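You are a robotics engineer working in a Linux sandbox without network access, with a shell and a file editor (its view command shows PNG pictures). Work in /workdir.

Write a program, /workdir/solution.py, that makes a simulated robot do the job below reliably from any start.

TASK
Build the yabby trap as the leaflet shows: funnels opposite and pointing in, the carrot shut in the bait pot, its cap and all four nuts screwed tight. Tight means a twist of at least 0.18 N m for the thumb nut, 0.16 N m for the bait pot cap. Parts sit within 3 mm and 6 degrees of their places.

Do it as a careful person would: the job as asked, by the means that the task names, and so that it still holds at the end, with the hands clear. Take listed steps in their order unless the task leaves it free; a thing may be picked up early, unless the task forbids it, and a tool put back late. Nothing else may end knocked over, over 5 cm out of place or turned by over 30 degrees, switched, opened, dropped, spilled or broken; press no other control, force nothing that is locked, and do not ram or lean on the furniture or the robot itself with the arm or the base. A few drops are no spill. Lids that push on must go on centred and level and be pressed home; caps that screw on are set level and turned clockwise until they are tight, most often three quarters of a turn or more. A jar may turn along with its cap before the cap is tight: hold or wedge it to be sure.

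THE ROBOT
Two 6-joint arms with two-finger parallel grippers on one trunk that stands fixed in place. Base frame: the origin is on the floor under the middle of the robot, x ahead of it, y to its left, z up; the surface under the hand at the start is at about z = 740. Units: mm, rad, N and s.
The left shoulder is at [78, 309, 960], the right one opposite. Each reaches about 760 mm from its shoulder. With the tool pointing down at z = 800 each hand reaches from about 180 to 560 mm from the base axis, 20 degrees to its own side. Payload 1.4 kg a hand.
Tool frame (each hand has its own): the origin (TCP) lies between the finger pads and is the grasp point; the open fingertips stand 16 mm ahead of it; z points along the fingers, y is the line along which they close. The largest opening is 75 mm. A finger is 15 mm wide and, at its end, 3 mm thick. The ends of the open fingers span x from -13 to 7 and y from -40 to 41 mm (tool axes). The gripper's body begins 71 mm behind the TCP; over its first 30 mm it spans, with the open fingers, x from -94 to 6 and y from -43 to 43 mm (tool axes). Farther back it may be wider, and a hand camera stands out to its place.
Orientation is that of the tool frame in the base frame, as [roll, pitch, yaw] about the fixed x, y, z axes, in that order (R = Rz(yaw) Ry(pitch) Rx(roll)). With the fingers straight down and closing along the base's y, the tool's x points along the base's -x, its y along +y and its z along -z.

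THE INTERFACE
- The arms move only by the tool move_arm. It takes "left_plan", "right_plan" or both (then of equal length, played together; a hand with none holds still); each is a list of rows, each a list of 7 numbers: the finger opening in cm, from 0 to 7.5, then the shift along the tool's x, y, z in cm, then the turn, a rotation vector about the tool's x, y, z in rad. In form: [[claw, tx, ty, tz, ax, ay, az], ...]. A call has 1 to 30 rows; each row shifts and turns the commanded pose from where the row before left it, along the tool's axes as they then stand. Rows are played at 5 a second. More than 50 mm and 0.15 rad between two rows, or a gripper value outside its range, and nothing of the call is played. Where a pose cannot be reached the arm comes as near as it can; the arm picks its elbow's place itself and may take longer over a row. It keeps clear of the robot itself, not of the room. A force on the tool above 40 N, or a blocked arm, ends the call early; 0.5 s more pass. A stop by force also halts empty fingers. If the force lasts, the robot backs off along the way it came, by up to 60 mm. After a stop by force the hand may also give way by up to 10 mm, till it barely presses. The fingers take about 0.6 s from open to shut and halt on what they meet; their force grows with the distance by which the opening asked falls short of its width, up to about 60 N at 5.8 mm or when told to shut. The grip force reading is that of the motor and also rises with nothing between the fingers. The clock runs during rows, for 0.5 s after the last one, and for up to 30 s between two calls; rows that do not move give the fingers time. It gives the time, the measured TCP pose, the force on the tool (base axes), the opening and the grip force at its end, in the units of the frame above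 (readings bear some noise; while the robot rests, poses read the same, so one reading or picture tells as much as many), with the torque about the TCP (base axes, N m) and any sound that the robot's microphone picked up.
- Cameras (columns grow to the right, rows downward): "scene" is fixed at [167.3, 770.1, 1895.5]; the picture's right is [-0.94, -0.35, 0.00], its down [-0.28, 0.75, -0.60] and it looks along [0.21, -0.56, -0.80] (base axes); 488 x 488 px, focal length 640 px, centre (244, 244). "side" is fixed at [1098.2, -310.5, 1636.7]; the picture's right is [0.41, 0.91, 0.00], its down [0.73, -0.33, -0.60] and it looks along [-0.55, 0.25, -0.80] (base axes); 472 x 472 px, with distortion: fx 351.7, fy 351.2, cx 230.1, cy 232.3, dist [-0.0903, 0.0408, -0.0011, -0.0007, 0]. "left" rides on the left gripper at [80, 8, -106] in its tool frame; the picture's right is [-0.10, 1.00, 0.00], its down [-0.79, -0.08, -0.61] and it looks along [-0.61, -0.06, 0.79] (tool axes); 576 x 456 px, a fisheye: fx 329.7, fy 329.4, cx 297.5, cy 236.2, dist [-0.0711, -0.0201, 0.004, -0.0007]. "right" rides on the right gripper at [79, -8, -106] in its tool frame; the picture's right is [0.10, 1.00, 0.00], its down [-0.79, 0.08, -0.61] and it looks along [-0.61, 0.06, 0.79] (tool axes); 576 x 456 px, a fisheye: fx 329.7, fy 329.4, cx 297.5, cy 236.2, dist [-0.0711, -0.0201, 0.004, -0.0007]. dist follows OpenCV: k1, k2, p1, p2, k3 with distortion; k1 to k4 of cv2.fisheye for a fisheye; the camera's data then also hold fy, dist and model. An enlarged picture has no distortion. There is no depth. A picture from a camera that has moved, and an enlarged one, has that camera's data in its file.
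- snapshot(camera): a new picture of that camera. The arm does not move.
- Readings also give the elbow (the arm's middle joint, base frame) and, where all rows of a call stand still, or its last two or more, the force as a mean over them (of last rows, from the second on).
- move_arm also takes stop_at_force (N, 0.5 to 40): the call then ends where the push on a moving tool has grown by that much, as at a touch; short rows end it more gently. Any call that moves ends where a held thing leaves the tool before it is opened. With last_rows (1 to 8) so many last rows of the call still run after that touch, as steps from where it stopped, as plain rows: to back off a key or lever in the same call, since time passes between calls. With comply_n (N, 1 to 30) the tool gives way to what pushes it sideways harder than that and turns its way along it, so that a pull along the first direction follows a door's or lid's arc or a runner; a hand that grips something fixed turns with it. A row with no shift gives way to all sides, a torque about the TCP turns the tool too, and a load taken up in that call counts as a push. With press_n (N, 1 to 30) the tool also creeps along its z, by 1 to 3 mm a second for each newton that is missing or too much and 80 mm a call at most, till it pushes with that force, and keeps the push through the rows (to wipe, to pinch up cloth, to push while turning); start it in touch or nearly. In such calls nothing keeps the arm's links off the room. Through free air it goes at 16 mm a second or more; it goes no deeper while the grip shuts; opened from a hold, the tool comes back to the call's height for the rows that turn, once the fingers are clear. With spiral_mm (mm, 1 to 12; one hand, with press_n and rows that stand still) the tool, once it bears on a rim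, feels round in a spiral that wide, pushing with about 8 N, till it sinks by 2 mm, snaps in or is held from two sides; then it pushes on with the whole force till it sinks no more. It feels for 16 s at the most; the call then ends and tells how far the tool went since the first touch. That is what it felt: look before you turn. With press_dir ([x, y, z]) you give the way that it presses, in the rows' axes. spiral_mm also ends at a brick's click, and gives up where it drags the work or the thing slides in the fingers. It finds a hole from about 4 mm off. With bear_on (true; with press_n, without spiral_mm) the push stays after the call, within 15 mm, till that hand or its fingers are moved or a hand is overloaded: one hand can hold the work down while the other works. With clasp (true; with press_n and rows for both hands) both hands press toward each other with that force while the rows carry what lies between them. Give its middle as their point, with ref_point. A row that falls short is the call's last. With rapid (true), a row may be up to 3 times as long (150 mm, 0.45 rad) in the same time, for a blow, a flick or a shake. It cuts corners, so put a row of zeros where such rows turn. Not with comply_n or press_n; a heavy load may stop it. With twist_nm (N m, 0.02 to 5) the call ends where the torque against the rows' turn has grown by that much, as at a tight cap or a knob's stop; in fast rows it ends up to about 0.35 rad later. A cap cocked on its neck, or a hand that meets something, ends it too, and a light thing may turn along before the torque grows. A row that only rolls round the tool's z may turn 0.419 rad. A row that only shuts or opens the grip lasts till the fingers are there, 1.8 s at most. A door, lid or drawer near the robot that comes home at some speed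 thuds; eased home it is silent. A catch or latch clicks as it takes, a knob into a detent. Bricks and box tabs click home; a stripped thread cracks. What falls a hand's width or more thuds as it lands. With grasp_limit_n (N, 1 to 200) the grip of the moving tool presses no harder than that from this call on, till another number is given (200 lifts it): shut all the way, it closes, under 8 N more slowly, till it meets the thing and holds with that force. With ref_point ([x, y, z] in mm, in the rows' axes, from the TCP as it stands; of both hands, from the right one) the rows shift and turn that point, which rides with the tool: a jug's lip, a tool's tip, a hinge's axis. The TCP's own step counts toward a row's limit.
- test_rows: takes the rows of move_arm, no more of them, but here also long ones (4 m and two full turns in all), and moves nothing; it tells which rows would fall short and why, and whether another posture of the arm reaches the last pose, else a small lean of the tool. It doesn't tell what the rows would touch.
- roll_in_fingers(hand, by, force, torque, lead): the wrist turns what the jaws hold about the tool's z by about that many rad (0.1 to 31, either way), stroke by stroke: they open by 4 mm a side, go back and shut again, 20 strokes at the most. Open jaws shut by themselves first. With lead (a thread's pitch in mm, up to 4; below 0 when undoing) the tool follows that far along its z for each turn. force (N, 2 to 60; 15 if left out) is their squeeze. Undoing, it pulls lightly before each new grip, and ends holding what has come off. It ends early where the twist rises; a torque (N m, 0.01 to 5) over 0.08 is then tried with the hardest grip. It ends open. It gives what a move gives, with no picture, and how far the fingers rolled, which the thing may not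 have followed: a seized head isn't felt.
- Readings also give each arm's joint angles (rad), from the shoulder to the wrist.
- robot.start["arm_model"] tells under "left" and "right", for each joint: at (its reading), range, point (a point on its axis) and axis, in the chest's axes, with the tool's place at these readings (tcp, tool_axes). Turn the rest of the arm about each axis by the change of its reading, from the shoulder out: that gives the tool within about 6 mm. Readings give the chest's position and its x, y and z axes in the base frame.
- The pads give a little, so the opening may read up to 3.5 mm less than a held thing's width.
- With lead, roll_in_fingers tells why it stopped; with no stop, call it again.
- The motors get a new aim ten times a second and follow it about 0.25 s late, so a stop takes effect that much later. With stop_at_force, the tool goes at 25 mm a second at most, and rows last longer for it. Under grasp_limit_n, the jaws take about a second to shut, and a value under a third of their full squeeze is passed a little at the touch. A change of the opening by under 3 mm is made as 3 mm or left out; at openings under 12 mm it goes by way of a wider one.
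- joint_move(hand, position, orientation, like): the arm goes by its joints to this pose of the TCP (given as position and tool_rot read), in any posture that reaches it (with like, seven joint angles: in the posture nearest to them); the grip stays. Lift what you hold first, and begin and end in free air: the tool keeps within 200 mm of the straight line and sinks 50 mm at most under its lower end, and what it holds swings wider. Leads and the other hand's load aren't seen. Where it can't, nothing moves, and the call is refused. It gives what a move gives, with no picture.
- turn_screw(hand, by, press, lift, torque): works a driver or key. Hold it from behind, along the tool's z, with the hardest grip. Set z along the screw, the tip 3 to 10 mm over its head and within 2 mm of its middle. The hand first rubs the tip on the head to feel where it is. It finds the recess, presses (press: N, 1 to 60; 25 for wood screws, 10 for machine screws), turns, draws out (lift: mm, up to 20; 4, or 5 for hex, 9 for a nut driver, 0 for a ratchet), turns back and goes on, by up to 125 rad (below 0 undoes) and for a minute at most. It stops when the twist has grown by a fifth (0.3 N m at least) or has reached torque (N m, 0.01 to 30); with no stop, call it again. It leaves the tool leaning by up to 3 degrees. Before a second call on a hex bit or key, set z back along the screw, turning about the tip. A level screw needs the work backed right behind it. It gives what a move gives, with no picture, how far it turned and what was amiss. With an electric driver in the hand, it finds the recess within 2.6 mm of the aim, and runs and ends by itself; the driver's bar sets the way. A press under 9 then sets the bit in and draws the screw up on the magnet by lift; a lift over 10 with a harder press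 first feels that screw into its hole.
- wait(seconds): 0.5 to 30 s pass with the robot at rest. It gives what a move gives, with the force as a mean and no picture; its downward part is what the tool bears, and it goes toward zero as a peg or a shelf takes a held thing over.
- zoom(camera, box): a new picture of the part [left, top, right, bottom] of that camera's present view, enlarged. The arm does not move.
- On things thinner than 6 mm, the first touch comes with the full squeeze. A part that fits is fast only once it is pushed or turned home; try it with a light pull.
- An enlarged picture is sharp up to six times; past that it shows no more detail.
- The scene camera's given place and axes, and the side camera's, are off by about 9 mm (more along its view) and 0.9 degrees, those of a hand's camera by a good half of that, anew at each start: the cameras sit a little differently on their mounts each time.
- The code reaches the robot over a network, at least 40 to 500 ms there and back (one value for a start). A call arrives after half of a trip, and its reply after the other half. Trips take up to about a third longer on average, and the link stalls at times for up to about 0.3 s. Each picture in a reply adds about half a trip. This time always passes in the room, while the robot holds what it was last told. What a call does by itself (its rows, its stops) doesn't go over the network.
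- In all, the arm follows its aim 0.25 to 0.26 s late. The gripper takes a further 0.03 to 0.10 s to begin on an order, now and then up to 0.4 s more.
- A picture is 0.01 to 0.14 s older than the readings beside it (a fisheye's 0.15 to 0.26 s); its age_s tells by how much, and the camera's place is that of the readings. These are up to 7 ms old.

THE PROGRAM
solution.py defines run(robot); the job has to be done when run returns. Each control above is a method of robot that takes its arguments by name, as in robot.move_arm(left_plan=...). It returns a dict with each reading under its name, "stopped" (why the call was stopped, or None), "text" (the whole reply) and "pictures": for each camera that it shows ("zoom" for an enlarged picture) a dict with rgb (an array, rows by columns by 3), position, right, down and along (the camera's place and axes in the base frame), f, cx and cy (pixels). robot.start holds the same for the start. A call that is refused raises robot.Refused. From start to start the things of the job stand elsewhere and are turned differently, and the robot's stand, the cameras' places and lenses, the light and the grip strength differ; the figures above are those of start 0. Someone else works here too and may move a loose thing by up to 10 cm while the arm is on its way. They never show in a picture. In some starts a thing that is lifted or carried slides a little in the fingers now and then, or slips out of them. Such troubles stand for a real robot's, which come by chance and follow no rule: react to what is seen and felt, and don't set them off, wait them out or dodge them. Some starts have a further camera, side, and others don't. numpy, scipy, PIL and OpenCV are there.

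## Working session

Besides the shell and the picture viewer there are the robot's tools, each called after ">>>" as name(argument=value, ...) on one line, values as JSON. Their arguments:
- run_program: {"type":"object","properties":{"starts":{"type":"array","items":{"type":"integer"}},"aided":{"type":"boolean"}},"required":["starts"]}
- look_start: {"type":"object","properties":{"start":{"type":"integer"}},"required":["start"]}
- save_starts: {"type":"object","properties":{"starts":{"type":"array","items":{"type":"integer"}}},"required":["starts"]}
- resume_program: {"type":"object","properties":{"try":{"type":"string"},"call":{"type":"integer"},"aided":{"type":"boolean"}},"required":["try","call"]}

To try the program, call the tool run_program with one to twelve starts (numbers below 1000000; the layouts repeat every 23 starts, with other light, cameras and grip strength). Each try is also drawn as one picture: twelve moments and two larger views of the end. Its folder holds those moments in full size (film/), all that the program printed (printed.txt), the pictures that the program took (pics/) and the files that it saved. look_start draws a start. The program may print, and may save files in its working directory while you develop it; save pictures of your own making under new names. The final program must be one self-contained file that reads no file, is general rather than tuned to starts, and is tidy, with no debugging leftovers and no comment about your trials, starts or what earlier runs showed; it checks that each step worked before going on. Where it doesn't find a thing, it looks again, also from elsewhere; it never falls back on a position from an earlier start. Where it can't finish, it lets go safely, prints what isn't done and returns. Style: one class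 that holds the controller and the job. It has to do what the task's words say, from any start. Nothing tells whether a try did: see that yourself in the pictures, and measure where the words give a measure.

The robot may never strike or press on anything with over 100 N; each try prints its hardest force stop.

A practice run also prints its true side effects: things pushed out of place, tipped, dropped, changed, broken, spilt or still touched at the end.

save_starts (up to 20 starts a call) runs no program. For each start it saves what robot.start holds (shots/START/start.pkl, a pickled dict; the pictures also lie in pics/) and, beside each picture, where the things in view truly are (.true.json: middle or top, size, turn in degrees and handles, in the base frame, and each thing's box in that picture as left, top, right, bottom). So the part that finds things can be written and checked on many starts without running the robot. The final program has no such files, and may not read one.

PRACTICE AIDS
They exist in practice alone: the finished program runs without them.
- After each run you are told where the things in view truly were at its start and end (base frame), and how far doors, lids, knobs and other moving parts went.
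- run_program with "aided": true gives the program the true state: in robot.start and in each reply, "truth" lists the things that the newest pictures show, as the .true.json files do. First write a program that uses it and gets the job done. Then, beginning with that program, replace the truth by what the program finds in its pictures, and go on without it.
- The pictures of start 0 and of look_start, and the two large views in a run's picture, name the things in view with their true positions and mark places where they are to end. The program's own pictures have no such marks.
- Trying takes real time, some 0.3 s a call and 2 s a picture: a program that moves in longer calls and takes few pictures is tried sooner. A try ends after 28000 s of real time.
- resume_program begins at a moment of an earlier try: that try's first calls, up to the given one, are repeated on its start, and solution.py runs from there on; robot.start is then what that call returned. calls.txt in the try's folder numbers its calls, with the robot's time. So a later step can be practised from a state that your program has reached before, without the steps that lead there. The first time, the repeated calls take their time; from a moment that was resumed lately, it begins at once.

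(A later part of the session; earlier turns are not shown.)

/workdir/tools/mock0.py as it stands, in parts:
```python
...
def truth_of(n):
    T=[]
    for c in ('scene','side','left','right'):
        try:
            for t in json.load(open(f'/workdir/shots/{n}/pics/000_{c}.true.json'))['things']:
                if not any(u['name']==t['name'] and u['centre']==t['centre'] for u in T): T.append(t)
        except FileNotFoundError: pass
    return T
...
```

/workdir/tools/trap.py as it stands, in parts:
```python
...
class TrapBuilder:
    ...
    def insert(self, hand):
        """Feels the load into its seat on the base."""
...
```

>>> run_program(starts=[315,316,317,318,319,320,321,322,323,324,325,326])

```text
start 315: the program ran to its end; ended at 1899 s after 978 calls; force stops 0; side effects: none; picture: runs/039_start315/film.png
truly, at the start (base frame, mm): yabby trap base middle [623.0, -22.0, 811.0], turned -84.0 degrees; corner post middle [618.0, 429.0, 796.0], turned -73.0 degrees; mesh wall middle [557.0, 175.0, 800.0], turned 12.0 degrees; corner post middle [374.0, 409.0, 796.0], turned -99.0 degrees; mesh wall middle [546.0, 227.0, 800.0], turned 12.0 degrees; corner post middle [569.0, 480.0, 796.0], turned -84.0 degrees; funnel wall middle [532.0, 289.0, 800.0], turned 12.0 degrees; corner post middle [427.0, 431.0, 796.0], turned -77.0 degrees; funnel wall middle [521.0, 342.0, 800.0], turned 12.0 degrees; carrot chunk middle [476.0, -499.0, 764.0], turned -89.0 degrees; top rim middle [669.0, -311.0, 764.0], turned 180.0 degrees; thumb nut middle [334.0, 80.0, 746.0], turned 10.0 degrees; thumb nut middle [626.0, -583.0, 746.0], turned 155.0 degrees; thumb nut middle [501.0, -255.0, 746.0], turned -56.0 degrees; thumb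 nut middle [418.0, -22.0, 746.0], turned 1.0 degrees; bait pot cap middle [370.0, -159.0, 752.0], turned -62.0 degrees
truly, at the end (base frame, mm): yabby trap base middle [308.0, -20.0, 811.0], turned -89.0 degrees; corner post middle [421.0, -129.0, 806.0], turned -179.0 degrees; mesh wall middle [419.0, -18.0, 808.0], turned -89.0 degrees; corner post middle [197.0, -134.0, 806.0], turned -179.0 degrees; mesh wall middle [196.0, -22.0, 808.0], turned -89.0 degrees; corner post middle [417.0, 94.0, 806.0], turned -88.0 degrees; funnel wall middle [308.0, -122.0, 808.0], turned 1.0 degrees; corner post middle [193.0, 90.0, 806.0], turned -90.0 degrees; funnel wall middle [306.0, 83.0, 808.0], turned -179.0 degrees; top rim middle [309.0, -20.0, 886.0], turned -179.0 degrees; thumb nut middle [194.0, 90.0, 876.0], turned -24.0 degrees; thumb nut middle [418.0, 94.0, 876.0], turned -146.0 degrees; thumb nut middle [422.0, -130.0, 876.0], turned -50.0 degrees; thumb nut middle [198.0, -134.0, 876.0], turned 47.0 degrees; bait pot cap middle [308.0, -20.0, 790.0], turned 146.0 degrees; wall rack middle [540.0, 257.0, 755.0], turned 13.0 degrees
Setback: the nut is not where it was.
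The trap is built.
978 calls 1899 s; cpu 84

start 316: the program ran to its end; ended at 1846 s after 924 calls; force stops 0; side effects: none; picture: runs/039_start316/film.png
truly, at the start (base frame, mm): yabby trap base middle [623.0, 7.0, 811.0], turned -94.0 degrees; corner post middle [401.0, 452.0, 796.0], turned -91.0 degrees; mesh wall middle [571.0, 186.0, 800.0], turned 1.0 degrees; corner post middle [397.0, 364.0, 796.0], turned -87.0 degrees; mesh wall middle [570.0, 240.0, 800.0], turned 1.0 degrees; corner post middle [695.0, 431.0, 796.0], turned -71.0 degrees; funnel wall middle [568.0, 303.0, 800.0], turned 1.0 degrees; corner post middle [505.0, 430.0, 796.0], turned -80.0 degrees; funnel wall middle [566.0, 357.0, 800.0], turned 1.0 degrees; carrot chunk middle [530.0, -482.0, 764.0], turned 138.0 degrees; top rim middle [694.0, -273.0, 764.0], turned -88.0 degrees; thumb nut middle [522.0, -304.0, 746.0], turned 92.0 degrees; thumb nut middle [396.0, 50.0, 746.0], turned 177.0 degrees; thumb nut middle [442.0, -32.0, 746.0], turned 167.0 degrees; thumb nut middle [721.0, -493.0, 746.0], turned 38.0 degrees; bait pot cap middle [381.0, -341.0, 752.0], turned 58.0 degrees
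truly, at the end (base frame, mm): yabby trap base middle [313.0, -4.0, 811.0], turned -92.0 degrees; corner post middle [204.0, 111.0, 806.0], turned -93.0 degrees; mesh wall middle [425.0, -7.0, 808.0], turned -91.0 degrees; corner post middle [428.0, 105.0, 806.0], turned -90.0 degrees; mesh wall middle [201.0, 0.0, 808.0], turned -92.0 degrees; corner post middle [422.0, -119.0, 806.0], turned 174.0 degrees; funnel wall middle [309.0, -105.0, 808.0], turned -2.0 degrees; corner post middle [197.0, -112.0, 806.0], turned 179.0 degrees; funnel wall middle [316.0, 99.0, 808.0], turned 178.0 degrees; top rim middle [314.0, -3.0, 886.0], turned -2.0 degrees; thumb nut middle [422.0, -119.0, 876.0], turned 89.0 degrees; thumb nut middle [204.0, 111.0, 876.0], turned 98.0 degrees; thumb nut middle [198.0, -113.0, 876.0], turned 87.0 degrees; thumb nut middle [721.0, -493.0, 746.0], turned 38.0 degrees; bait pot cap middle [313.0, -4.0, 791.0], turned 50.0 degrees; wall rack middle [569.0, 267.0, 755.0], turned 2.0 degrees
Setback: the nut is out of reach.
Setback: the nut is out of reach.
Setback: the nut is out of reach.
Setback: the nut is out of reach.
Setback: the nut is out of reach.
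Setback: the nut is out of reach.
Setback: the nut is out of reach.
Setback: the nut is out of reach.
Stopped because the nut is out of reach. Not done: nut.
924 calls 1846 s; cpu 83

start 317: the program ran to its end; ended at 2096 s after 970 calls; force stops 0; side effects: none; picture: runs/039_start317/film.png
truly, at the start (base frame, mm): yabby trap base middle [574.0, 14.0, 811.0], turned 0.0 degrees; corner post middle [349.0, 446.0, 796.0], turned -53.0 degrees; mesh wall middle [502.0, 183.0, 800.0], turned -2.0 degrees; corner post middle [369.0, 356.0, 796.0], turned -103.0 degrees; mesh wall middle [504.0, 237.0, 800.0], turned -2.0 degrees; corner post middle [476.0, 471.0, 796.0], turned -99.0 degrees; funnel wall middle [506.0, 300.0, 800.0], turned -2.0 degrees; corner post middle [445.0, 404.0, 796.0], turned -111.0 degrees; funnel wall middle [508.0, 354.0, 800.0], turned -2.0 degrees; carrot chunk middle [377.0, -276.0, 764.0], turned -135.0 degrees; top rim middle [672.0, -319.0, 764.0], turned 90.0 degrees; thumb nut middle [382.0, 121.0, 746.0], turned 137.0 degrees; thumb nut middle [536.0, -542.0, 746.0], turned -77.0 degrees; thumb nut middle [469.0, -167.0, 746.0], turned 158.0 degrees; thumb nut middle [324.0, -303.0, 746.0], turned -114.0 degrees; bait pot cap middle [390.0, -388.0, 752.0], turned 136.0 degrees
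truly, at the end (base frame, mm): yabby trap base middle [308.0, -23.0, 811.0], turned 0.0 degrees; corner post middle [197.0, 89.0, 806.0], turned -92.0 degrees; mesh wall middle [419.0, -24.0, 808.0], turned -90.0 degrees; corner post middle [420.0, 88.0, 806.0], turned -91.0 degrees; mesh wall middle [196.0, -21.0, 808.0], turned -91.0 degrees; corner post middle [194.0, -134.0, 806.0], turned 180.0 degrees; funnel wall middle [306.0, -125.0, 808.0], turned -1.0 degrees; corner post middle [419.0, -136.0, 806.0], turned 176.0 degrees; funnel wall middle [309.0, 79.0, 808.0], turned 180.0 degrees; top rim middle [307.0, -24.0, 886.0], turned 179.0 degrees; thumb nut middle [421.0, 88.0, 876.0], turned 2.0 degrees; thumb nut middle [197.0, 90.0, 876.0], turned 3.0 degrees; thumb nut middle [419.0, -136.0, 876.0], turned 176.0 degrees; thumb nut middle [195.0, -134.0, 876.0], turned -91.0 degrees; bait pot cap middle [308.0, -23.0, 791.0], turned 140.0 degrees; wall rack middle [505.0, 262.0, 755.0], turned -2.0 degrees
Setback: the nut is not where it was.
Setback: the post stands 4 mm too high.
The trap is built.
970 calls 2096 s; cpu 98

start 318: the program ran to its end; ended at 1879 s after 962 calls; force stops 0; side effects: none; picture: runs/039_start318/film.png
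truly, at the start (base frame, mm): yabby trap base middle [301.0, 7.0, 811.0], turned -177.0 degrees; corner post middle [362.0, 451.0, 796.0], turned -102.0 degrees; mesh wall middle [556.0, 143.0, 800.0], turned 2.0 degrees; corner post middle [420.0, 386.0, 796.0], turned -99.0 degrees; mesh wall middle [554.0, 197.0, 800.0], turned 2.0 degrees; corner post middle [465.0, 511.0, 796.0], turned -89.0 degrees; funnel wall middle [551.0, 260.0, 800.0], turned 2.0 degrees; corner post middle [354.0, 334.0, 796.0], turned -70.0 degrees; funnel wall middle [550.0, 314.0, 800.0], turned 2.0 degrees; carrot chunk middle [428.0, -336.0, 764.0], turned -105.0 degrees; top rim middle [767.0, -253.0, 764.0], turned -5.0 degrees; thumb nut middle [344.0, -422.0, 746.0], turned 110.0 degrees; thumb nut middle [302.0, -204.0, 746.0], turned 41.0 degrees; thumb nut middle [543.0, -369.0, 746.0], turned -108.0 degrees; thumb nut middle [521.0, -574.0, 746.0], turned -37.0 degrees; bait pot cap middle [497.0, -134.0, 752.0], turned -16.0 degrees
truly, at the end (base frame, mm): yabby trap base middle [299.0, 8.0, 811.0], turned -178.0 degrees; corner post middle [191.0, -108.0, 806.0], turned -178.0 degrees; mesh wall middle [411.0, 12.0, 808.0], turned -88.0 degrees; corner post middle [183.0, 116.0, 806.0], turned -89.0 degrees; mesh wall middle [187.0, 4.0, 808.0], turned -88.0 degrees; corner post middle [415.0, -99.0, 806.0], turned -179.0 degrees; funnel wall middle [303.0, -94.0, 808.0], turned 2.0 degrees; corner post middle [407.0, 124.0, 806.0], turned -84.0 degrees; funnel wall middle [296.0, 111.0, 808.0], turned -178.0 degrees; top rim middle [299.0, 8.0, 886.0], turned 2.0 degrees; thumb nut middle [191.0, -108.0, 876.0], turned -179.0 degrees; thumb nut middle [415.0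, -100.0, 876.0], turned -58.0 degrees; thumb nut middle [407.0, 124.0, 876.0], turned -77.0 degrees; thumb nut middle [183.0, 116.0, 876.0], turned 34.0 degrees; bait pot cap middle [299.0, 8.0, 791.0], turned 45.0 degrees; wall rack middle [553.0, 228.0, 755.0], turned 2.0 degrees
The trap is built.
962 calls 1879 s; cpu 88

start 319: the program ran to its end; ended at 1958 s after 1010 calls; force stops 0; side effects: none; picture: runs/039_start319/film.png
truly, at the start (base frame, mm): yabby trap base middle [571.0, 62.0, 811.0], turned -91.0 degrees; corner post middle [361.0, 490.0, 796.0], turned -93.0 degrees; mesh wall middle [544.0, 233.0, 800.0], turned 3.0 degrees; corner post middle [464.0, 455.0, 796.0], turned -118.0 degrees; mesh wall middle [541.0, 287.0, 800.0], turned 3.0 degrees; corner post middle [501.0, 533.0, 796.0], turned -77.0 degrees; funnel wall middle [537.0, 350.0, 800.0], turned 3.0 degrees; corner post middle [542.0, 500.0, 796.0], turned -81.0 degrees; funnel wall middle [534.0, 404.0, 800.0], turned 3.0 degrees; carrot chunk middle [397.0, -197.0, 764.0], turned -119.0 degrees; top rim middle [701.0, -313.0, 764.0], turned 85.0 degrees; thumb nut middle [351.0, 115.0, 746.0], turned -100.0 degrees; thumb nut middle [401.0, -364.0, 746.0], turned -52.0 degrees; thumb nut middle [374.0, -53.0, 746.0], turned -54.0 degrees; thumb nut middle [518.0, -393.0, 746.0], turned -145.0 degrees; bait pot cap middle [435.0, -273.0, 752.0], turned 136.0 degrees
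truly, at the end (base frame, mm): yabby trap base middle [323.0, -2.0, 811.0], turned -89.0 degrees; corner post middle [436.0, -113.0, 806.0], turned 176.0 degrees; mesh wall middle [436.0, -2.0, 808.0], turned -89.0 degrees; corner post middle [434.0, 111.0, 806.0], turned -86.0 degrees; mesh wall middle [211.0, -4.0, 808.0], turned -89.0 degrees; corner post middle [210.0, 109.0, 806.0], turned 178.0 degrees; funnel wall middle [323.0, -105.0, 808.0], turned 1.0 degrees; corner post middle [212.0, -115.0, 806.0], turned -179.0 degrees; funnel wall middle [322.0, 100.0, 808.0], turned -180.0 degrees; top rim middle [323.0, -2.0, 886.0], turned -180.0 degrees; thumb nut middle [210.0, 108.0, 876.0], turned -163.0 degrees; thumb nut middle [212.0, -116.0, 876.0], turned -18.0 degrees; thumb nut middle [436.0, -113.0, 876.0], turned 77.0 degrees; thumb nut middle [434.0, 111.0, 876.0], turned -124.0 degrees; bait pot cap middle [323.0, -2.0, 791.0], turned 126.0 degrees; wall rack middle [539.0, 313.0, 755.0], turned 3.0 degrees
Setback: the post has been moved.
Setback: the post stands 8 mm too high.
The trap is built.
1010 calls 1958 s; cpu 109

start 320: the program ran to its end; ended at 2140 s after 1113 calls; force stops 0; side effects: none; picture: runs/039_start320/film.png
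truly, at the start (base frame, mm): yabby trap base middle [620.0, 104.0, 811.0], turned -85.0 degrees; corner post middle [346.0, 433.0, 796.0], turned -123.0 degrees; mesh wall middle [526.0, 285.0, 800.0], turned -3.0 degrees; corner post middle [606.0, 524.0, 796.0], turned -110.0 degrees; mesh wall middle [529.0, 339.0, 800.0], turned -3.0 degrees; corner post middle [650.0, 548.0, 796.0], turned -99.0 degrees; funnel wall middle [533.0, 402.0, 800.0], turned -3.0 degrees; corner post middle [513.0, 546.0, 796.0], turned -84.0 degrees; funnel wall middle [536.0, 456.0, 800.0], turned -3.0 degrees; carrot chunk middle [386.0, -242.0, 764.0], turned 101.0 degrees; top rim middle [673.0, -229.0, 764.0], turned -93.0 degrees; thumb nut middle [380.0, -143.0, 746.0], turned -170.0 degrees; thumb nut middle [300.0, -89.0, 746.0], turned 6.0 degrees; thumb nut middle [522.0, -410.0, 746.0], turned 60.0 degrees; thumb nut middle [351.0, -317.0, 746.0], turned -88.0 degrees; bait pot cap middle [410.0, -21.0, 752.0], turned 92.0 degrees
truly, at the end (base frame, mm): yabby trap base middle [304.0, 2.0, 811.0], turned -90.0 degrees; corner post middle [192.0, 114.0, 806.0], turned 179.0 degrees; mesh wall middle [416.0, 2.0, 808.0], turned -91.0 degrees; corner post middle [415.0, -110.0, 806.0], turned 178.0 degrees; mesh wall middle [192.0, 3.0, 808.0], turned -90.0 degrees; corner post middle [191.0, -109.0, 806.0], turned -180.0 degrees; funnel wall middle [304.0, -100.0, 808.0], turned 0.0 degrees; corner post middle [417.0, 114.0, 806.0], turned -89.0 degrees; funnel wall middle [304.0, 105.0, 808.0], turned 180.0 degrees; top rim middle [303.0, 1.0, 886.0], turned 0.0 degrees; thumb nut middle [417.0, 113.0, 876.0], turned 178.0 degrees; thumb nut middle [416.0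, -111.0, 876.0], turned -14.0 degrees; thumb nut middle [193.0, 114.0, 876.0], turned 80.0 degrees; thumb nut middle [192.0, -110.0, 876.0], turned -52.0 degrees; bait pot cap middle [304.0, 2.0, 791.0], turned 20.0 degrees; wall rack middle [531.0, 364.0, 755.0], turned -3.0 degrees
Setback: the post has been moved.
Setback: the post is not where it was.
Setback: the post has been moved.
Setback: the post has been moved.
The trap is built.
1113 calls 2140 s; cpu 138

start 321: the program ran to its end; ended at 278 s after 167 calls; force stops 0; side effects: none; picture: runs/039_start321/film.png
truly, at the start (base frame, mm): yabby trap base middle [411.0, 402.0, 811.0], turned -41.0 degrees; corner post middle [-20.0, 568.0, 796.0], turned -61.0 degrees; mesh wall middle [254.0, 525.0, 800.0], turned 44.0 degrees; corner post middle [40.0, 547.0, 796.0], turned -61.0 degrees; mesh wall middle [216.0, 564.0, 800.0], turned 44.0 degrees; corner post middle [-25.0, 627.0, 796.0], turned -81.0 degrees; funnel wall middle [172.0, 610.0, 800.0], turned 44.0 degrees; corner post middle [94.0, 700.0, 796.0], turned -63.0 degrees; funnel wall middle [135.0, 648.0, 800.0], turned 44.0 degrees; carrot chunk middle [391.0, -82.0, 764.0], turned 70.0 degrees; top rim middle [592.0, 165.0, 764.0], turned -48.0 degrees; thumb nut middle [279.0, 213.0, 746.0], turned -79.0 degrees; thumb nut middle [273.0, 121.0, 746.0], turned 49.0 degrees; thumb nut middle [476.0, 44.0, 746.0], turned 28.0 degrees; thumb nut middle [247.0, 161.0, 746.0], turned 159.0 degrees; bait pot cap middle [665.0, -51.0, 752.0], turned 80.0 degrees
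truly, at the end (base frame, mm): yabby trap base middle [411.0, 402.0, 811.0], turned -41.0 degrees; corner post middle [-20.0, 568.0, 796.0], turned -61.0 degrees; mesh wall middle [254.0, 525.0, 800.0], turned 44.0 degrees; corner post middle [40.0, 547.0, 796.0], turned -61.0 degrees; mesh wall middle [216.0, 564.0, 800.0], turned 44.0 degrees; corner post middle [-25.0, 627.0, 796.0], turned -79.0 degrees; funnel wall middle [172.0, 610.0, 800.0], turned 44.0 degrees; corner post middle [94.0, 700.0, 796.0], turned -63.0 degrees; funnel wall middle [135.0, 648.0, 800.0], turned 44.0 degrees; carrot chunk middle [422.0, -220.0, 764.0], turned 47.0 degrees; top rim middle [592.0, 165.0, 764.0], turned -48.0 degrees; thumb nut middle [37.0, 655.0, 746.0], turned -55.0 degrees; thumb nut middle [519.0, -80.0, 746.0], turned 54.0 degrees; thumb nut middle [519.0, -277.0, 746.0], turned -15.0 degrees; thumb nut middle [518.0, -180.0, 746.0], turned 113.0 degrees; bait pot cap middle [665.0, -51.0, 752.0], turned 80.0 degrees
Setback: the nut is not where it was.
Setback: the base cannot be drawn nearer.
Setback: the base cannot be drawn nearer.
Setback: the base cannot be drawn nearer.
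Setback: the base cannot be drawn nearer.
Setback: the base cannot be drawn nearer.
Setback: the base cannot be drawn nearer.
Setback: the base cannot be drawn nearer.
Stopped because the base cannot be drawn nearer. Not done: rim, cap, carrot, nut, nut, nut, nut, post, post, post, post, mesh wall, mesh wall, funnel wall, funnel wall.
167 calls 278 s; cpu 42

start 322: the program ran to its end; ended at 1978 s after 893 calls; force stops 0; side effects: none; picture: runs/039_start322/film.png
truly, at the start (base frame, mm): yabby trap base middle [588.0, -44.0, 811.0], turned -91.0 degrees; corner post middle [363.0, 331.0, 796.0], turned -104.0 degrees; mesh wall middle [550.0, 136.0, 800.0], turned 4.0 degrees; corner post middle [613.0, 405.0, 796.0], turned -123.0 degrees; mesh wall middle [546.0, 190.0, 800.0], turned 4.0 degrees; corner post middle [481.0, 392.0, 796.0], turned -119.0 degrees; funnel wall middle [541.0, 253.0, 800.0], turned 4.0 degrees; corner post middle [535.0, 365.0, 796.0], turned -114.0 degrees; funnel wall middle [537.0, 307.0, 800.0], turned 4.0 degrees; carrot chunk middle [399.0, -448.0, 764.0], turned 129.0 degrees; top rim middle [716.0, -431.0, 764.0], turned -1.0 degrees; thumb nut middle [566.0, -226.0, 746.0], turned -148.0 degrees; thumb nut middle [497.0, -278.0, 746.0], turned -42.0 degrees; thumb nut middle [361.0, 4.0, 746.0], turned -156.0 degrees; thumb nut middle [508.0, -442.0, 746.0], turned -153.0 degrees; bait pot cap middle [364.0, -307.0, 752.0], turned -96.0 degrees
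truly, at the end (base frame, mm): yabby trap base middle [313.0, -30.0, 811.0], turned -92.0 degrees; corner post middle [204.0, 85.0, 806.0], turned -93.0 degrees; mesh wall middle [425.0, -33.0, 808.0], turned -92.0 degrees; corner post middle [422.0, -145.0, 806.0], turned 175.0 degrees; mesh wall middle [201.0, -26.0, 808.0], turned -92.0 degrees; corner post middle [428.0, 79.0, 806.0], turned -90.0 degrees; funnel wall middle [310.0, -132.0, 808.0], turned -1.0 degrees; corner post middle [198.0, -138.0, 806.0], turned 179.0 degrees; funnel wall middle [316.0, 73.0, 808.0], turned 179.0 degrees; top rim middle [313.0, -30.0, 886.0], turned -1.0 degrees; thumb nut middle [428.0, 79.0, 876.0], turned -137.0 degrees; thumb nut middle [198.0, -139.0, 876.0], turned -22.0 degrees; thumb nut middle [204.0, 85.0, 876.0], turned 121.0 degrees; thumb nut middle [422.0, -145.0, 876.0], turned -129.0 degrees; bait pot cap middle [313.0, -30.0, 791.0], turned 23.0 degrees; wall rack middle [545.0, 220.0, 755.0], turned 4.0 degrees
The trap is built.
893 calls 1978 s; cpu 74

start 323: the program ran to its end; ended at 2303 s after 1252 calls; force stops 0; side effects: none; picture: runs/039_start323/film.png
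truly, at the start (base frame, mm): yabby trap base middle [571.0, 102.0, 811.0], turned -82.0 degrees; corner post middle [348.0, 592.0, 796.0], turned -88.0 degrees; mesh wall middle [502.0, 292.0, 800.0], turned 3.0 degrees; corner post middle [309.0, 486.0, 796.0], turned -111.0 degrees; mesh wall middle [500.0, 346.0, 800.0], turned 3.0 degrees; corner post middle [482.0, 614.0, 796.0], turned -59.0 degrees; funnel wall middle [497.0, 409.0, 800.0], turned 3.0 degrees; corner post middle [510.0, 537.0, 796.0], turned -80.0 degrees; funnel wall middle [494.0, 463.0, 800.0], turned 3.0 degrees; carrot chunk middle [639.0, -403.0, 764.0], turned -81.0 degrees; top rim middle [585.0, -208.0, 764.0], turned -81.0 degrees; thumb nut middle [310.0, -175.0, 746.0], turned -104.0 degrees; thumb nut middle [558.0, -501.0, 746.0], turned 53.0 degrees; thumb nut middle [329.0, -18.0, 746.0], turned 48.0 degrees; thumb nut middle [318.0, 119.0, 746.0], turned 136.0 degrees; bait pot cap middle [382.0, -145.0, 752.0], turned -89.0 degrees
truly, at the end (base frame, mm): yabby trap base middle [309.0, 30.0, 811.0], turned -88.0 degrees; corner post middle [424.0, -78.0, 806.0], turned 179.0 degrees; mesh wall middle [420.0, 34.0, 808.0], turned -88.0 degrees; corner post middle [194.0, 138.0, 806.0], turned 91.0 degrees; mesh wall middle [197.0, 26.0, 808.0], turned -88.0 degrees; corner post middle [417.0, 145.0, 806.0], turned -87.0 degrees; funnel wall middle [311.0, -72.0, 808.0], turned 2.0 degrees; corner post middle [200.0, -86.0, 806.0], turned -88.0 degrees; funnel wall middle [305.0, 133.0, 808.0], turned -178.0 degrees; top rim middle [309.0, 30.0, 886.0], turned 1.0 degrees; thumb nut middle [424.0, -79.0, 876.0], turned 8.0 degrees; thumb nut middle [194.0, 138.0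, 876.0], turned 124.0 degrees; thumb nut middle [201.0, -85.0, 876.0], turned 72.0 degrees; thumb nut middle [418.0, 145.0, 876.0], turned 114.0 degrees; bait pot cap middle [309.0, 30.0, 791.0], turned -122.0 degrees; wall rack middle [499.0, 372.0, 755.0], turned 3.0 degrees
Setback: the mesh wall is not where it was.
Setback: the mesh wall did not go in.
Setback: the mesh wall did not go in.
Setback: the mesh wall did not go in.
Setback: the mesh wall is not where it was.
The trap is built.
1252 calls 2303 s; cpu 141

start 324: the program ran to its end; ended at 1947 s after 974 calls; force stops 0; side effects: none; picture: runs/039_start324/film.png
truly, at the start (base frame, mm): yabby trap base middle [610.0, 52.0, 811.0], turned -97.0 degrees; corner post middle [351.0, 443.0, 796.0], turned -120.0 degrees; mesh wall middle [556.0, 237.0, 800.0], turned 4.0 degrees; corner post middle [391.0, 382.0, 796.0], turned -98.0 degrees; mesh wall middle [552.0, 291.0, 800.0], turned 4.0 degrees; corner post middle [443.0, 519.0, 796.0], turned -52.0 degrees; funnel wall middle [548.0, 354.0, 800.0], turned 4.0 degrees; corner post middle [661.0, 483.0, 796.0], turned -82.0 degrees; funnel wall middle [544.0, 407.0, 800.0], turned 4.0 degrees; carrot chunk middle [493.0, -367.0, 764.0], turned 157.0 degrees; top rim middle [740.0, -278.0, 764.0], turned -17.0 degrees; thumb nut middle [504.0, -247.0, 746.0], turned 36.0 degrees; thumb nut middle [368.0, -115.0, 746.0], turned 107.0 degrees; thumb nut middle [248.0, -197.0, 746.0], turned 43.0 degrees; thumb nut middle [517.0, -525.0, 746.0], turned 108.0 degrees; bait pot cap middle [365.0, -267.0, 752.0], turned -46.0 degrees
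truly, at the end (base frame, mm): yabby trap base middle [309.0, -5.0, 811.0], turned -91.0 degrees; corner post middle [423.0, 105.0, 806.0], turned -90.0 degrees; mesh wall middle [421.0, -7.0, 808.0], turned -91.0 degrees; corner post middle [195.0, -115.0, 806.0], turned 180.0 degrees; mesh wall middle [196.0, -3.0, 808.0], turned -91.0 degrees; corner post middle [199.0, 108.0, 806.0], turned -92.0 degrees; funnel wall middle [307.0, -108.0, 808.0], turned -1.0 degrees; corner post middle [419.0, -119.0, 806.0], turned 177.0 degrees; funnel wall middle [310.0, 98.0, 808.0], turned 179.0 degrees; top rim middle [310.0, -4.0, 886.0], turned -1.0 degrees; thumb nut middle [199.0, 109.0, 876.0], turned -11.0 degrees; thumb nut middle [195.0, -115.0, 876.0], turned 43.0 degrees; thumb nut middle [423.0, 105.0, 876.0], turned -28.0 degrees; thumb nut middle [419.0, -119.0, 876.0], turned 144.0 degrees; bait pot cap middle [309.0, -5.0, 791.0], turned -53.0 degrees; wall rack middle [550.0, 316.0, 755.0], turned 4.0 degrees
The trap is built.
974 calls 1947 s; cpu 91

start 325: the program ran to its end; ended at 1607 s after 998 calls; force stops 1, the hardest at 42 N; side effects: yt post3 is still touched; picture: runs/039_start325/film.png
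truly, at the start (base frame, mm): yabby trap base middle [423.0, 211.0, 811.0], turned -93.0 degrees; corner post middle [316.0, 569.0, 796.0], turned -85.0 degrees; mesh wall middle [509.0, 383.0, 800.0], turned -1.0 degrees; corner post middle [360.0, 636.0, 796.0], turned -127.0 degrees; mesh wall middle [510.0, 437.0, 800.0], turned -1.0 degrees; corner post middle [549.0, 694.0, 796.0], turned -83.0 degrees; funnel wall middle [511.0, 501.0, 800.0], turned -1.0 degrees; corner post middle [365.0, 535.0, 796.0], turned -79.0 degrees; funnel wall middle [512.0, 555.0, 800.0], turned -1.0 degrees; carrot chunk middle [453.0, -284.0, 764.0], turned 124.0 degrees; top rim middle [725.0, -97.0, 764.0], turned -15.0 degrees; thumb nut middle [320.0, -119.0, 746.0], turned 15.0 degrees; thumb nut middle [652.0, 108.0, 746.0], turned -66.0 degrees; thumb nut middle [314.0, -5.0, 746.0], turned -105.0 degrees; thumb nut middle [506.0, -56.0, 746.0], turned -143.0 degrees; bait pot cap middle [650.0, -304.0, 752.0], turned 5.0 degrees
truly, at the end (base frame, mm): yabby trap base middle [312.0, 28.0, 811.0], turned -92.0 degrees; corner post middle [428.0, 136.0, 806.0], turned -93.0 degrees; mesh wall middle [509.0, 383.0, 800.0], turned -1.0 degrees; corner post middle [203.0, 145.0, 812.0], turned 132.0 degrees; mesh wall middle [510.0, 437.0, 800.0], turned -1.0 degrees; corner post middle [419.0, -88.0, 806.0], turned 178.0 degrees; funnel wall middle [511.0, 501.0, 800.0], turned -1.0 degrees; corner post middle [151.0, 99.0, 867.0], turned -73.0 degrees; funnel wall middle [512.0, 555.0, 800.0], turned -1.0 degrees; top rim middle [725.0, -97.0, 764.0], turned -15.0 degrees; thumb nut middle [383.0, -179.0, 746.0], turned 0.0 degrees; thumb nut middle [652.0,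 108.0, 746.0], turned -66.0 degrees; thumb nut middle [303.0, -239.0, 746.0], turned -136.0 degrees; thumb nut middle [506.0, -56.0, 746.0], turned -143.0 degrees; bait pot cap middle [312.0, 28.0, 791.0], turned -6.0 degrees; wall rack middle [511.0, 462.0, 755.0], turned -1.0 degrees
Setback: the post stands 4 mm too high.
Setback: the post is not where it was.
Setback: the post has been moved.
Setback: the post has been moved.
Setback: the post is nowhere to be seen.
Setback: the post has been moved.
Setback: the post is not seen in its seat.
Setback: the post is nowhere to be seen.
Setback: the post is nowhere to be seen.
Setback: the post is nowhere to be seen.
Setback: the right arm was stopped on its way.
Setback: the post has been moved.
Setback: the post is not where it was.
Setback: the post is nowhere to be seen.
Stopped because the post is nowhere to be seen. Not done: rim, nut, nut, nut, nut, post, post, mesh wall, mesh wall, funnel wall, funnel wall.
998 calls 1607 s; cpu 216

start 326: the program ran to its end; ended at 872 s after 653 calls; force stops 0; side effects: none; picture: runs/039_start326/film.png
truly, at the start (base frame, mm): yabby trap base middle [606.0, -49.0, 811.0], turned -89.0 degrees; corner post middle [521.0, 467.0, 796.0], turned -111.0 degrees; mesh wall middle [494.0, 129.0, 800.0], turned -1.0 degrees; corner post middle [418.0, 389.0, 796.0], turned -115.0 degrees; mesh wall middle [495.0, 183.0, 800.0], turned -1.0 degrees; corner post middle [670.0, 317.0, 796.0], turned -111.0 degrees; funnel wall middle [497.0, 246.0, 800.0], turned -1.0 degrees; corner post middle [479.0, 369.0, 796.0], turned -51.0 degrees; funnel wall middle [498.0, 300.0, 800.0], turned -1.0 degrees; carrot chunk middle [533.0, -380.0, 764.0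], turned 58.0 degrees; top rim middle [771.0, -362.0, 764.0], turned -178.0 degrees; thumb nut middle [478.0, -237.0, 746.0], turned -108.0 degrees; thumb nut middle [343.0, -131.0, 746.0], turned -6.0 degrees; thumb nut middle [427.0, -232.0, 746.0], turned 114.0 degrees; thumb nut middle [457.0, -523.0, 746.0], turned 138.0 degrees; bait pot cap middle [394.0, -373.0, 752.0], turned 146.0 degrees
truly, at the end (base frame, mm): yabby trap base middle [299.0, -37.0, 811.0], turned -93.0 degrees; corner post middle [416.0, 70.0, 806.0], turned -93.0 degrees; mesh wall middle [494.0, 129.0, 800.0], turned -1.0 degrees; corner post middle [405.0, -155.0, 806.0], turned 178.0 degrees; mesh wall middle [495.0, 183.0, 800.0], turned -1.0 degrees; corner post middle [401.0, 439.0, 796.0], turned -70.0 degrees; funnel wall middle [497.0, 246.0, 800.0], turned -1.0 degrees; corner post middle [192.0, 81.0, 812.0], turned -63.0 degrees; funnel wall middle [498.0, 300.0, 800.0], turned -1.0 degrees; top rim middle [771.0, -362.0, 764.0], turned -178.0 degrees; thumb nut middle [478.0, -237.0, 746.0], turned -108.0 degrees; thumb nut middle [289.0, -280.0, 746.0], turned -28.0 degrees; thumb nut middle [427.0, -232.0, 746.0], turned 114.0 degrees; thumb nut middle [457.0, -523.0, 746.0], turned 138.0 degrees; bait pot cap middle [299.0, -37.0, 791.0], turned 83.0 degrees; wall rack middle [496.0, 208.0, 755.0], turned -1.0 degrees
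Setback: the post cannot be brought to its seat.
Setback: the post cannot be brought to its seat.
Setback: the post cannot be brought to its seat.
Setback: the post cannot be brought to its seat.
Setback: the post cannot be brought to its seat.
Setback: the post cannot be brought to its seat.
Setback: the post cannot be brought to its seat.
Setback: the post cannot be brought to its seat.
Stopped because the post cannot be brought to its seat. Not done: rim, nut, nut, nut, nut, post, mesh wall, mesh wall, funnel wall, funnel wall.
653 calls 872 s; cpu 56
```

```bash
cd /workdir; grep -n "SETBACK\|STOPPED\|TEXT\|> mount\|> press_again\|> lose" runs/039_start325/log.txt | cut -c1-220 | head -60; echo; grep -n "SETBACK\|STOPPED\|TEXT\|> mount\|> press_again\|> lose\|set_aside" runs/039_start326/log.txt | cut -c1-220 | head -50
```

```text
490: 164  232  > mount carrot
554: 184  266  > mount cap
661: 234  377    STOPPED move_arm stopped in row 14 (right hand): the torque grew by the amount asked; the commanded pose is now the measured one
677: 240  383  > mount post
767: 275  459  > mount post
827: 305  513     TEXT left hand out of reach, approached as far as the arm can: row 10 (row 10: the arm would meet the robot's body; short by 6.0 mm and 0.017 rad)
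857: 315  529  < mount SETBACK the post stands 4 mm too high
860: 315  529  > mount post
861: 315  529   > press_again post@198,139
869: 318  538     > lose post@198,139 is not where it was
871: 318  538    < take SETBACK the post is not where it was
872: 318  538   < press_again SETBACK the post is not where it was
873: 318  538  < mount SETBACK the post is not where it was
1115: 394  637  > mount post
1142: 398  637     > lose post@196,239 has been moved
1232: 438  711  > mount post
1257: 442  711     > lose post@186,185 has been moved
1429: 510  806     < search SETBACK the post is nowhere to be seen
1430: 510  806    < recheck SETBACK the post is nowhere to be seen
1431: 510  806   < fetch SETBACK the post is nowhere to be seen
1432: 510  806  < mount SETBACK the post is nowhere to be seen
1582: 559  872  > mount post
1607: 563  872     > lose post@189,195 has been moved
1711: 610 1003     STOPPED move_arm stopped in row 2 (left hand): the force on the tool passed its limit at 42 N (the readings are from after the stop); the commanded pose is now the measured one
1712: 610 1003     TEXT left hand out of reach, approached as far as the arm can: row 1 (row 1: the arm would meet the robot's body; short by 4.0 mm and 0.0 rad)
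1716: 611 1004     TEXT left hand out of reach, approached as far as the arm can: row 2 (row 2: the arm would meet the robot's body; short by 11.0 mm and 0.035 rad)
1743: 619 1015    > lose post@200,141 is not seen in its seat
1745: 619 1015   < height_over_seat SETBACK the post is not seen in its seat
1746: 619 1015  < mount SETBACK the post is not seen in its seat
1953: 698 1141   < search SETBACK the post is nowhere to be seen
1954: 698 1141  < recover SETBACK the post is nowhere to be seen
2106: 763 1251   < search SETBACK the post is nowhere to be seen
2107: 763 1251  < recover SETBACK the post is nowhere to be seen
2284: 831 1356   < search SETBACK the post is nowhere to be seen
2285: 831 1356  < recover SETBACK the post is nowhere to be seen
2429: 889 1460     TEXT left hand out of reach, approached as far as the arm can: row 10 (row 10: the arm would meet the other arm; short by 6.0 mm and 0.035 rad)
2433: 891 1461     TEXT right hand out of reach, approached as far as the arm can: row 1 (row 1: the arm would meet the other arm; short by 12.0 mm and 0.035 rad)
2434: 891 1461    < look_out SETBACK the right arm was stopped on its way
2435: 891 1461   < search SETBACK the right arm was stopped on its way
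2436: 891 1461  < recover SETBACK the right arm was stopped on its way
2510: 912 1484  > mount post
2533: 916 1484     > lose post@459,96 has been moved
2571: 925 1498     > lose post@476,83 is not where it was
2573: 925 1498    < take SETBACK the post is not where it was
2574: 925 1498   < fetch SETBACK the post is not where it was
2575: 925 1498  < mount SETBACK the post is not where it was
2768: 996 1597   < search SETBACK the post is nowhere to be seen
2769: 996 1597  < recover SETBACK the post is nowhere to be seen

153:  49   75    > set_aside nut@350,-131 A(21, 4, 4)
167:  63   99    < set_aside True 
223:  87  130  > mount carrot
285: 107  161  > mount cap
353: 140  239    STOPPED move_arm stopped in row 22 (right hand): the torque grew by the amount asked; the commanded pose is now the measured one
369: 146  245  > mount post
444: 178  300  > mount post
507: 202  343     TEXT left hand out of reach, approached as far as the arm can: row 10 (row 10: the arm would meet the robot's body; short by 5.0 mm and 0.017 rad)
535: 210  356  > mount post
605: 241  410  > mount post
623: 243  410    > set_aside post@679,316 A(1, 4, 4)
639: 258  436    < set_aside True 
656: 260  436    > set_aside post@418,424 A(1, 4, 4)
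670: 275  456    < set_aside True 
687: 277  456    > set_aside post@415,422 A(1, 4, 4)
701: 292  475    < set_aside True 
702: 292  475   < fetch SETBACK the post cannot be brought to its seat
703: 292  475  < mount SETBACK the post cannot be brought to its seat
706: 292  475  > mount post
724: 294  475    > set_aside post@417,426 A(1, 4, 4)
738: 309  494    < set_aside True 
755: 311  494    > set_aside post@415,424 A(1, 4, 4)
771: 326  513    < set_aside True 
788: 328  513    > set_aside post@417,426 A(1, 4, 4)
802: 343  531    < set_aside True 
803: 343  531   < fetch SETBACK the post cannot be brought to its seat
804: 343  531  < mount SETBACK the post cannot be brought to its seat
807: 343  531  > mount post
825: 345  531    > set_aside post@415,422 A(1, 4, 4)
841: 360  550    < set_aside True 
858: 362  550    > set_aside post@416,424 A(1, 4, 4)
872: 377  568    < set_aside True 
889: 379  568    > set_aside post@414,425 A(1, 4, 4)
903: 394  587    < set_aside True 
904: 394  587   < fetch SETBACK the post cannot be brought to its seat
905: 394  587  < mount SETBACK the post cannot be brought to its seat
908: 394  587  > mount post
926: 396  587    > set_aside post@415,425 A(1, 4, 4)
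940: 411  606    < set_aside True 
957: 413  606    > set_aside post@415,425 A(1, 4, 4)
971: 428  624    < set_aside True 
988: 430  624    > set_aside post@414,424 A(1, 4, 4)
1002: 445  642    < set_aside True 
1003: 445  642   < fetch SETBACK the post cannot be brought to its seat
1004: 445  642  < mount SETBACK the post cannot be brought to its seat
1007: 445  642  > mount post
1025: 447  642    > set_aside post@414,424 A(1, 4, 4)
1041: 462  661    < set_aside True 
1058: 464  661    > set_aside post@415,422 A(1, 4, 4)
1072: 479  680    < set_aside True 
```

```bash
cd /workdir; python3 - <<'EOF'
import sys; sys.path.insert(0,'tools')
from mock0 import *
for t in truth_of(17): print(t['name'],t['centre'])
EOF
grep -n "SETBACK\|STOPPED\|TEXT\|> lose\|set_aside\|plan_haul" runs/039_start321/log.txt | cut -c1-220 | head -50
```

```text
yabby trap base [623.0, 7.0, 811.0]
corner post [401.0, 452.0, 796.0]
mesh wall [571.0, 186.0, 800.0]
corner post [397.0, 364.0, 796.0]
mesh wall [570.0, 240.0, 800.0]
corner post [695.0, 431.0, 796.0]
funnel wall [568.0, 303.0, 800.0]
corner post [505.0, 430.0, 796.0]
funnel wall [566.0, 357.0, 800.0]
carrot chunk [530.0, -482.0, 764.0]
top rim [694.0, -273.0, 764.0]
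thumb nut [522.0, -304.0, 746.0]
thumb nut [396.0, 50.0, 746.0]
thumb nut [442.0, -32.0, 746.0]
thumb nut [721.0, -493.0, 746.0]
bait pot cap [381.0, -341.0, 752.0]
152:  48   75    > plan_haul base@412,400 A(291, 4, 4) A(291,)
153:  48   75    < plan_haul [A(21, 4, 4) [rim@593,163 carrot@391,-82 nut@247,161 nut@476,43 nut@273,121 nut@280,212]] 
154:  48   75    > set_aside rim@593,163 A(21, 4, 4)
155:  48   75    < set_aside False 
156:  48   75    > set_aside carrot@391,-82 A(21, 4, 4)
170:  62  102    < set_aside True 
197:  64  102    > plan_haul base@412,400 A(291, 4, 4) A(291,)
198:  64  102    < plan_haul [A(21, 4, 4) [rim@592,163 nut@247,161 nut@475,42 nut@273,120 nut@280,212]] 
199:  64  102    > set_aside rim@592,163 A(21, 4, 4)
200:  64  102    < set_aside False 
201:  64  102    > set_aside nut@247,161 A(21, 4, 4)
215:  79  133    < set_aside True 
242:  81  133    > plan_haul base@412,400 A(291, 4, 4) A(291,)
243:  81  133    < plan_haul [A(21, 4, 4) [rim@593,163 nut@476,43 nut@273,121 nut@280,212]] 
244:  81  133    > set_aside rim@593,163 A(21, 4, 4)
245:  81  133    < set_aside False 
246:  81  133    > set_aside nut@476,43 A(21, 4, 4)
253:  86  143      > lose nut@476,43 is not where it was
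255:  86  143     < take SETBACK the nut is not where it was
256:  86  143    < set_aside SETBACK the nut is not where it was
257:  86  143   < haul SETBACK the nut is not where it was
258:  86  143  < place_base SETBACK the nut is not where it was
308:  92  146    > plan_haul base@413,400 A(291, 4, 4) A(291,)
309:  92  146    < plan_haul [A(21, 4, 4) [rim@593,163 nut@423,95 nut@273,121 nut@280,212]] 
310:  92  146    > set_aside rim@593,163 A(21, 4, 4)
311:  92  146    < set_aside False 
312:  92  146    > set_aside nut@423,95 A(21, 4, 4)
327: 110  175    < set_aside True 
354: 112  175    > plan_haul base@413,400 A(291, 4, 4) A(291,)
355: 112  175    < plan_haul [A(21, 4, 4) [rim@593,163 nut@273,121 nut@280,212]] 
356: 112  175    > set_aside rim@593,163 A(21, 4, 4)
357: 112  175    < set_aside False 
358: 112  175    > set_aside nut@273,121 A(21, 4, 4)
373: 131  208    < set_aside True 
400: 133  208    > plan_haul base@412,401 A(291, 4, 4) A(291,)
401: 133  208    < plan_haul [A(21, 4, 4) [rim@592,164 nut@280,213]] 
402: 133  208    > set_aside rim@592,164 A(21, 4, 4)
403: 133  208    < set_aside False 
404: 133  208    > set_aside nut@280,213 A(21, 4, 4)
418: 148  240    < set_aside True 
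445: 150  240    > plan_haul base@412,401 A(291, 4, 4) A(291,)
446: 150  240    < plan_haul [A(21, 4, 4) [rim@593,164]] 
447: 150  240    > set_aside rim@593,164 A(21, 4, 4)
448: 150  240    < set_aside False 
449: 150  240   < haul SETBACK the base cannot be drawn nearer
450: 150  240  < place_base SETBACK the base cannot be drawn nearer
481: 153  246    > plan_haul base@412,401 A(291, 4, 4) A(291,)
482: 153  246    < plan_haul [A(21, 4, 4) [rim@593,164]] 
483: 153  246    > set_aside rim@593,164 A(21, 4, 4)
484: 153  246    < set_aside False 
```

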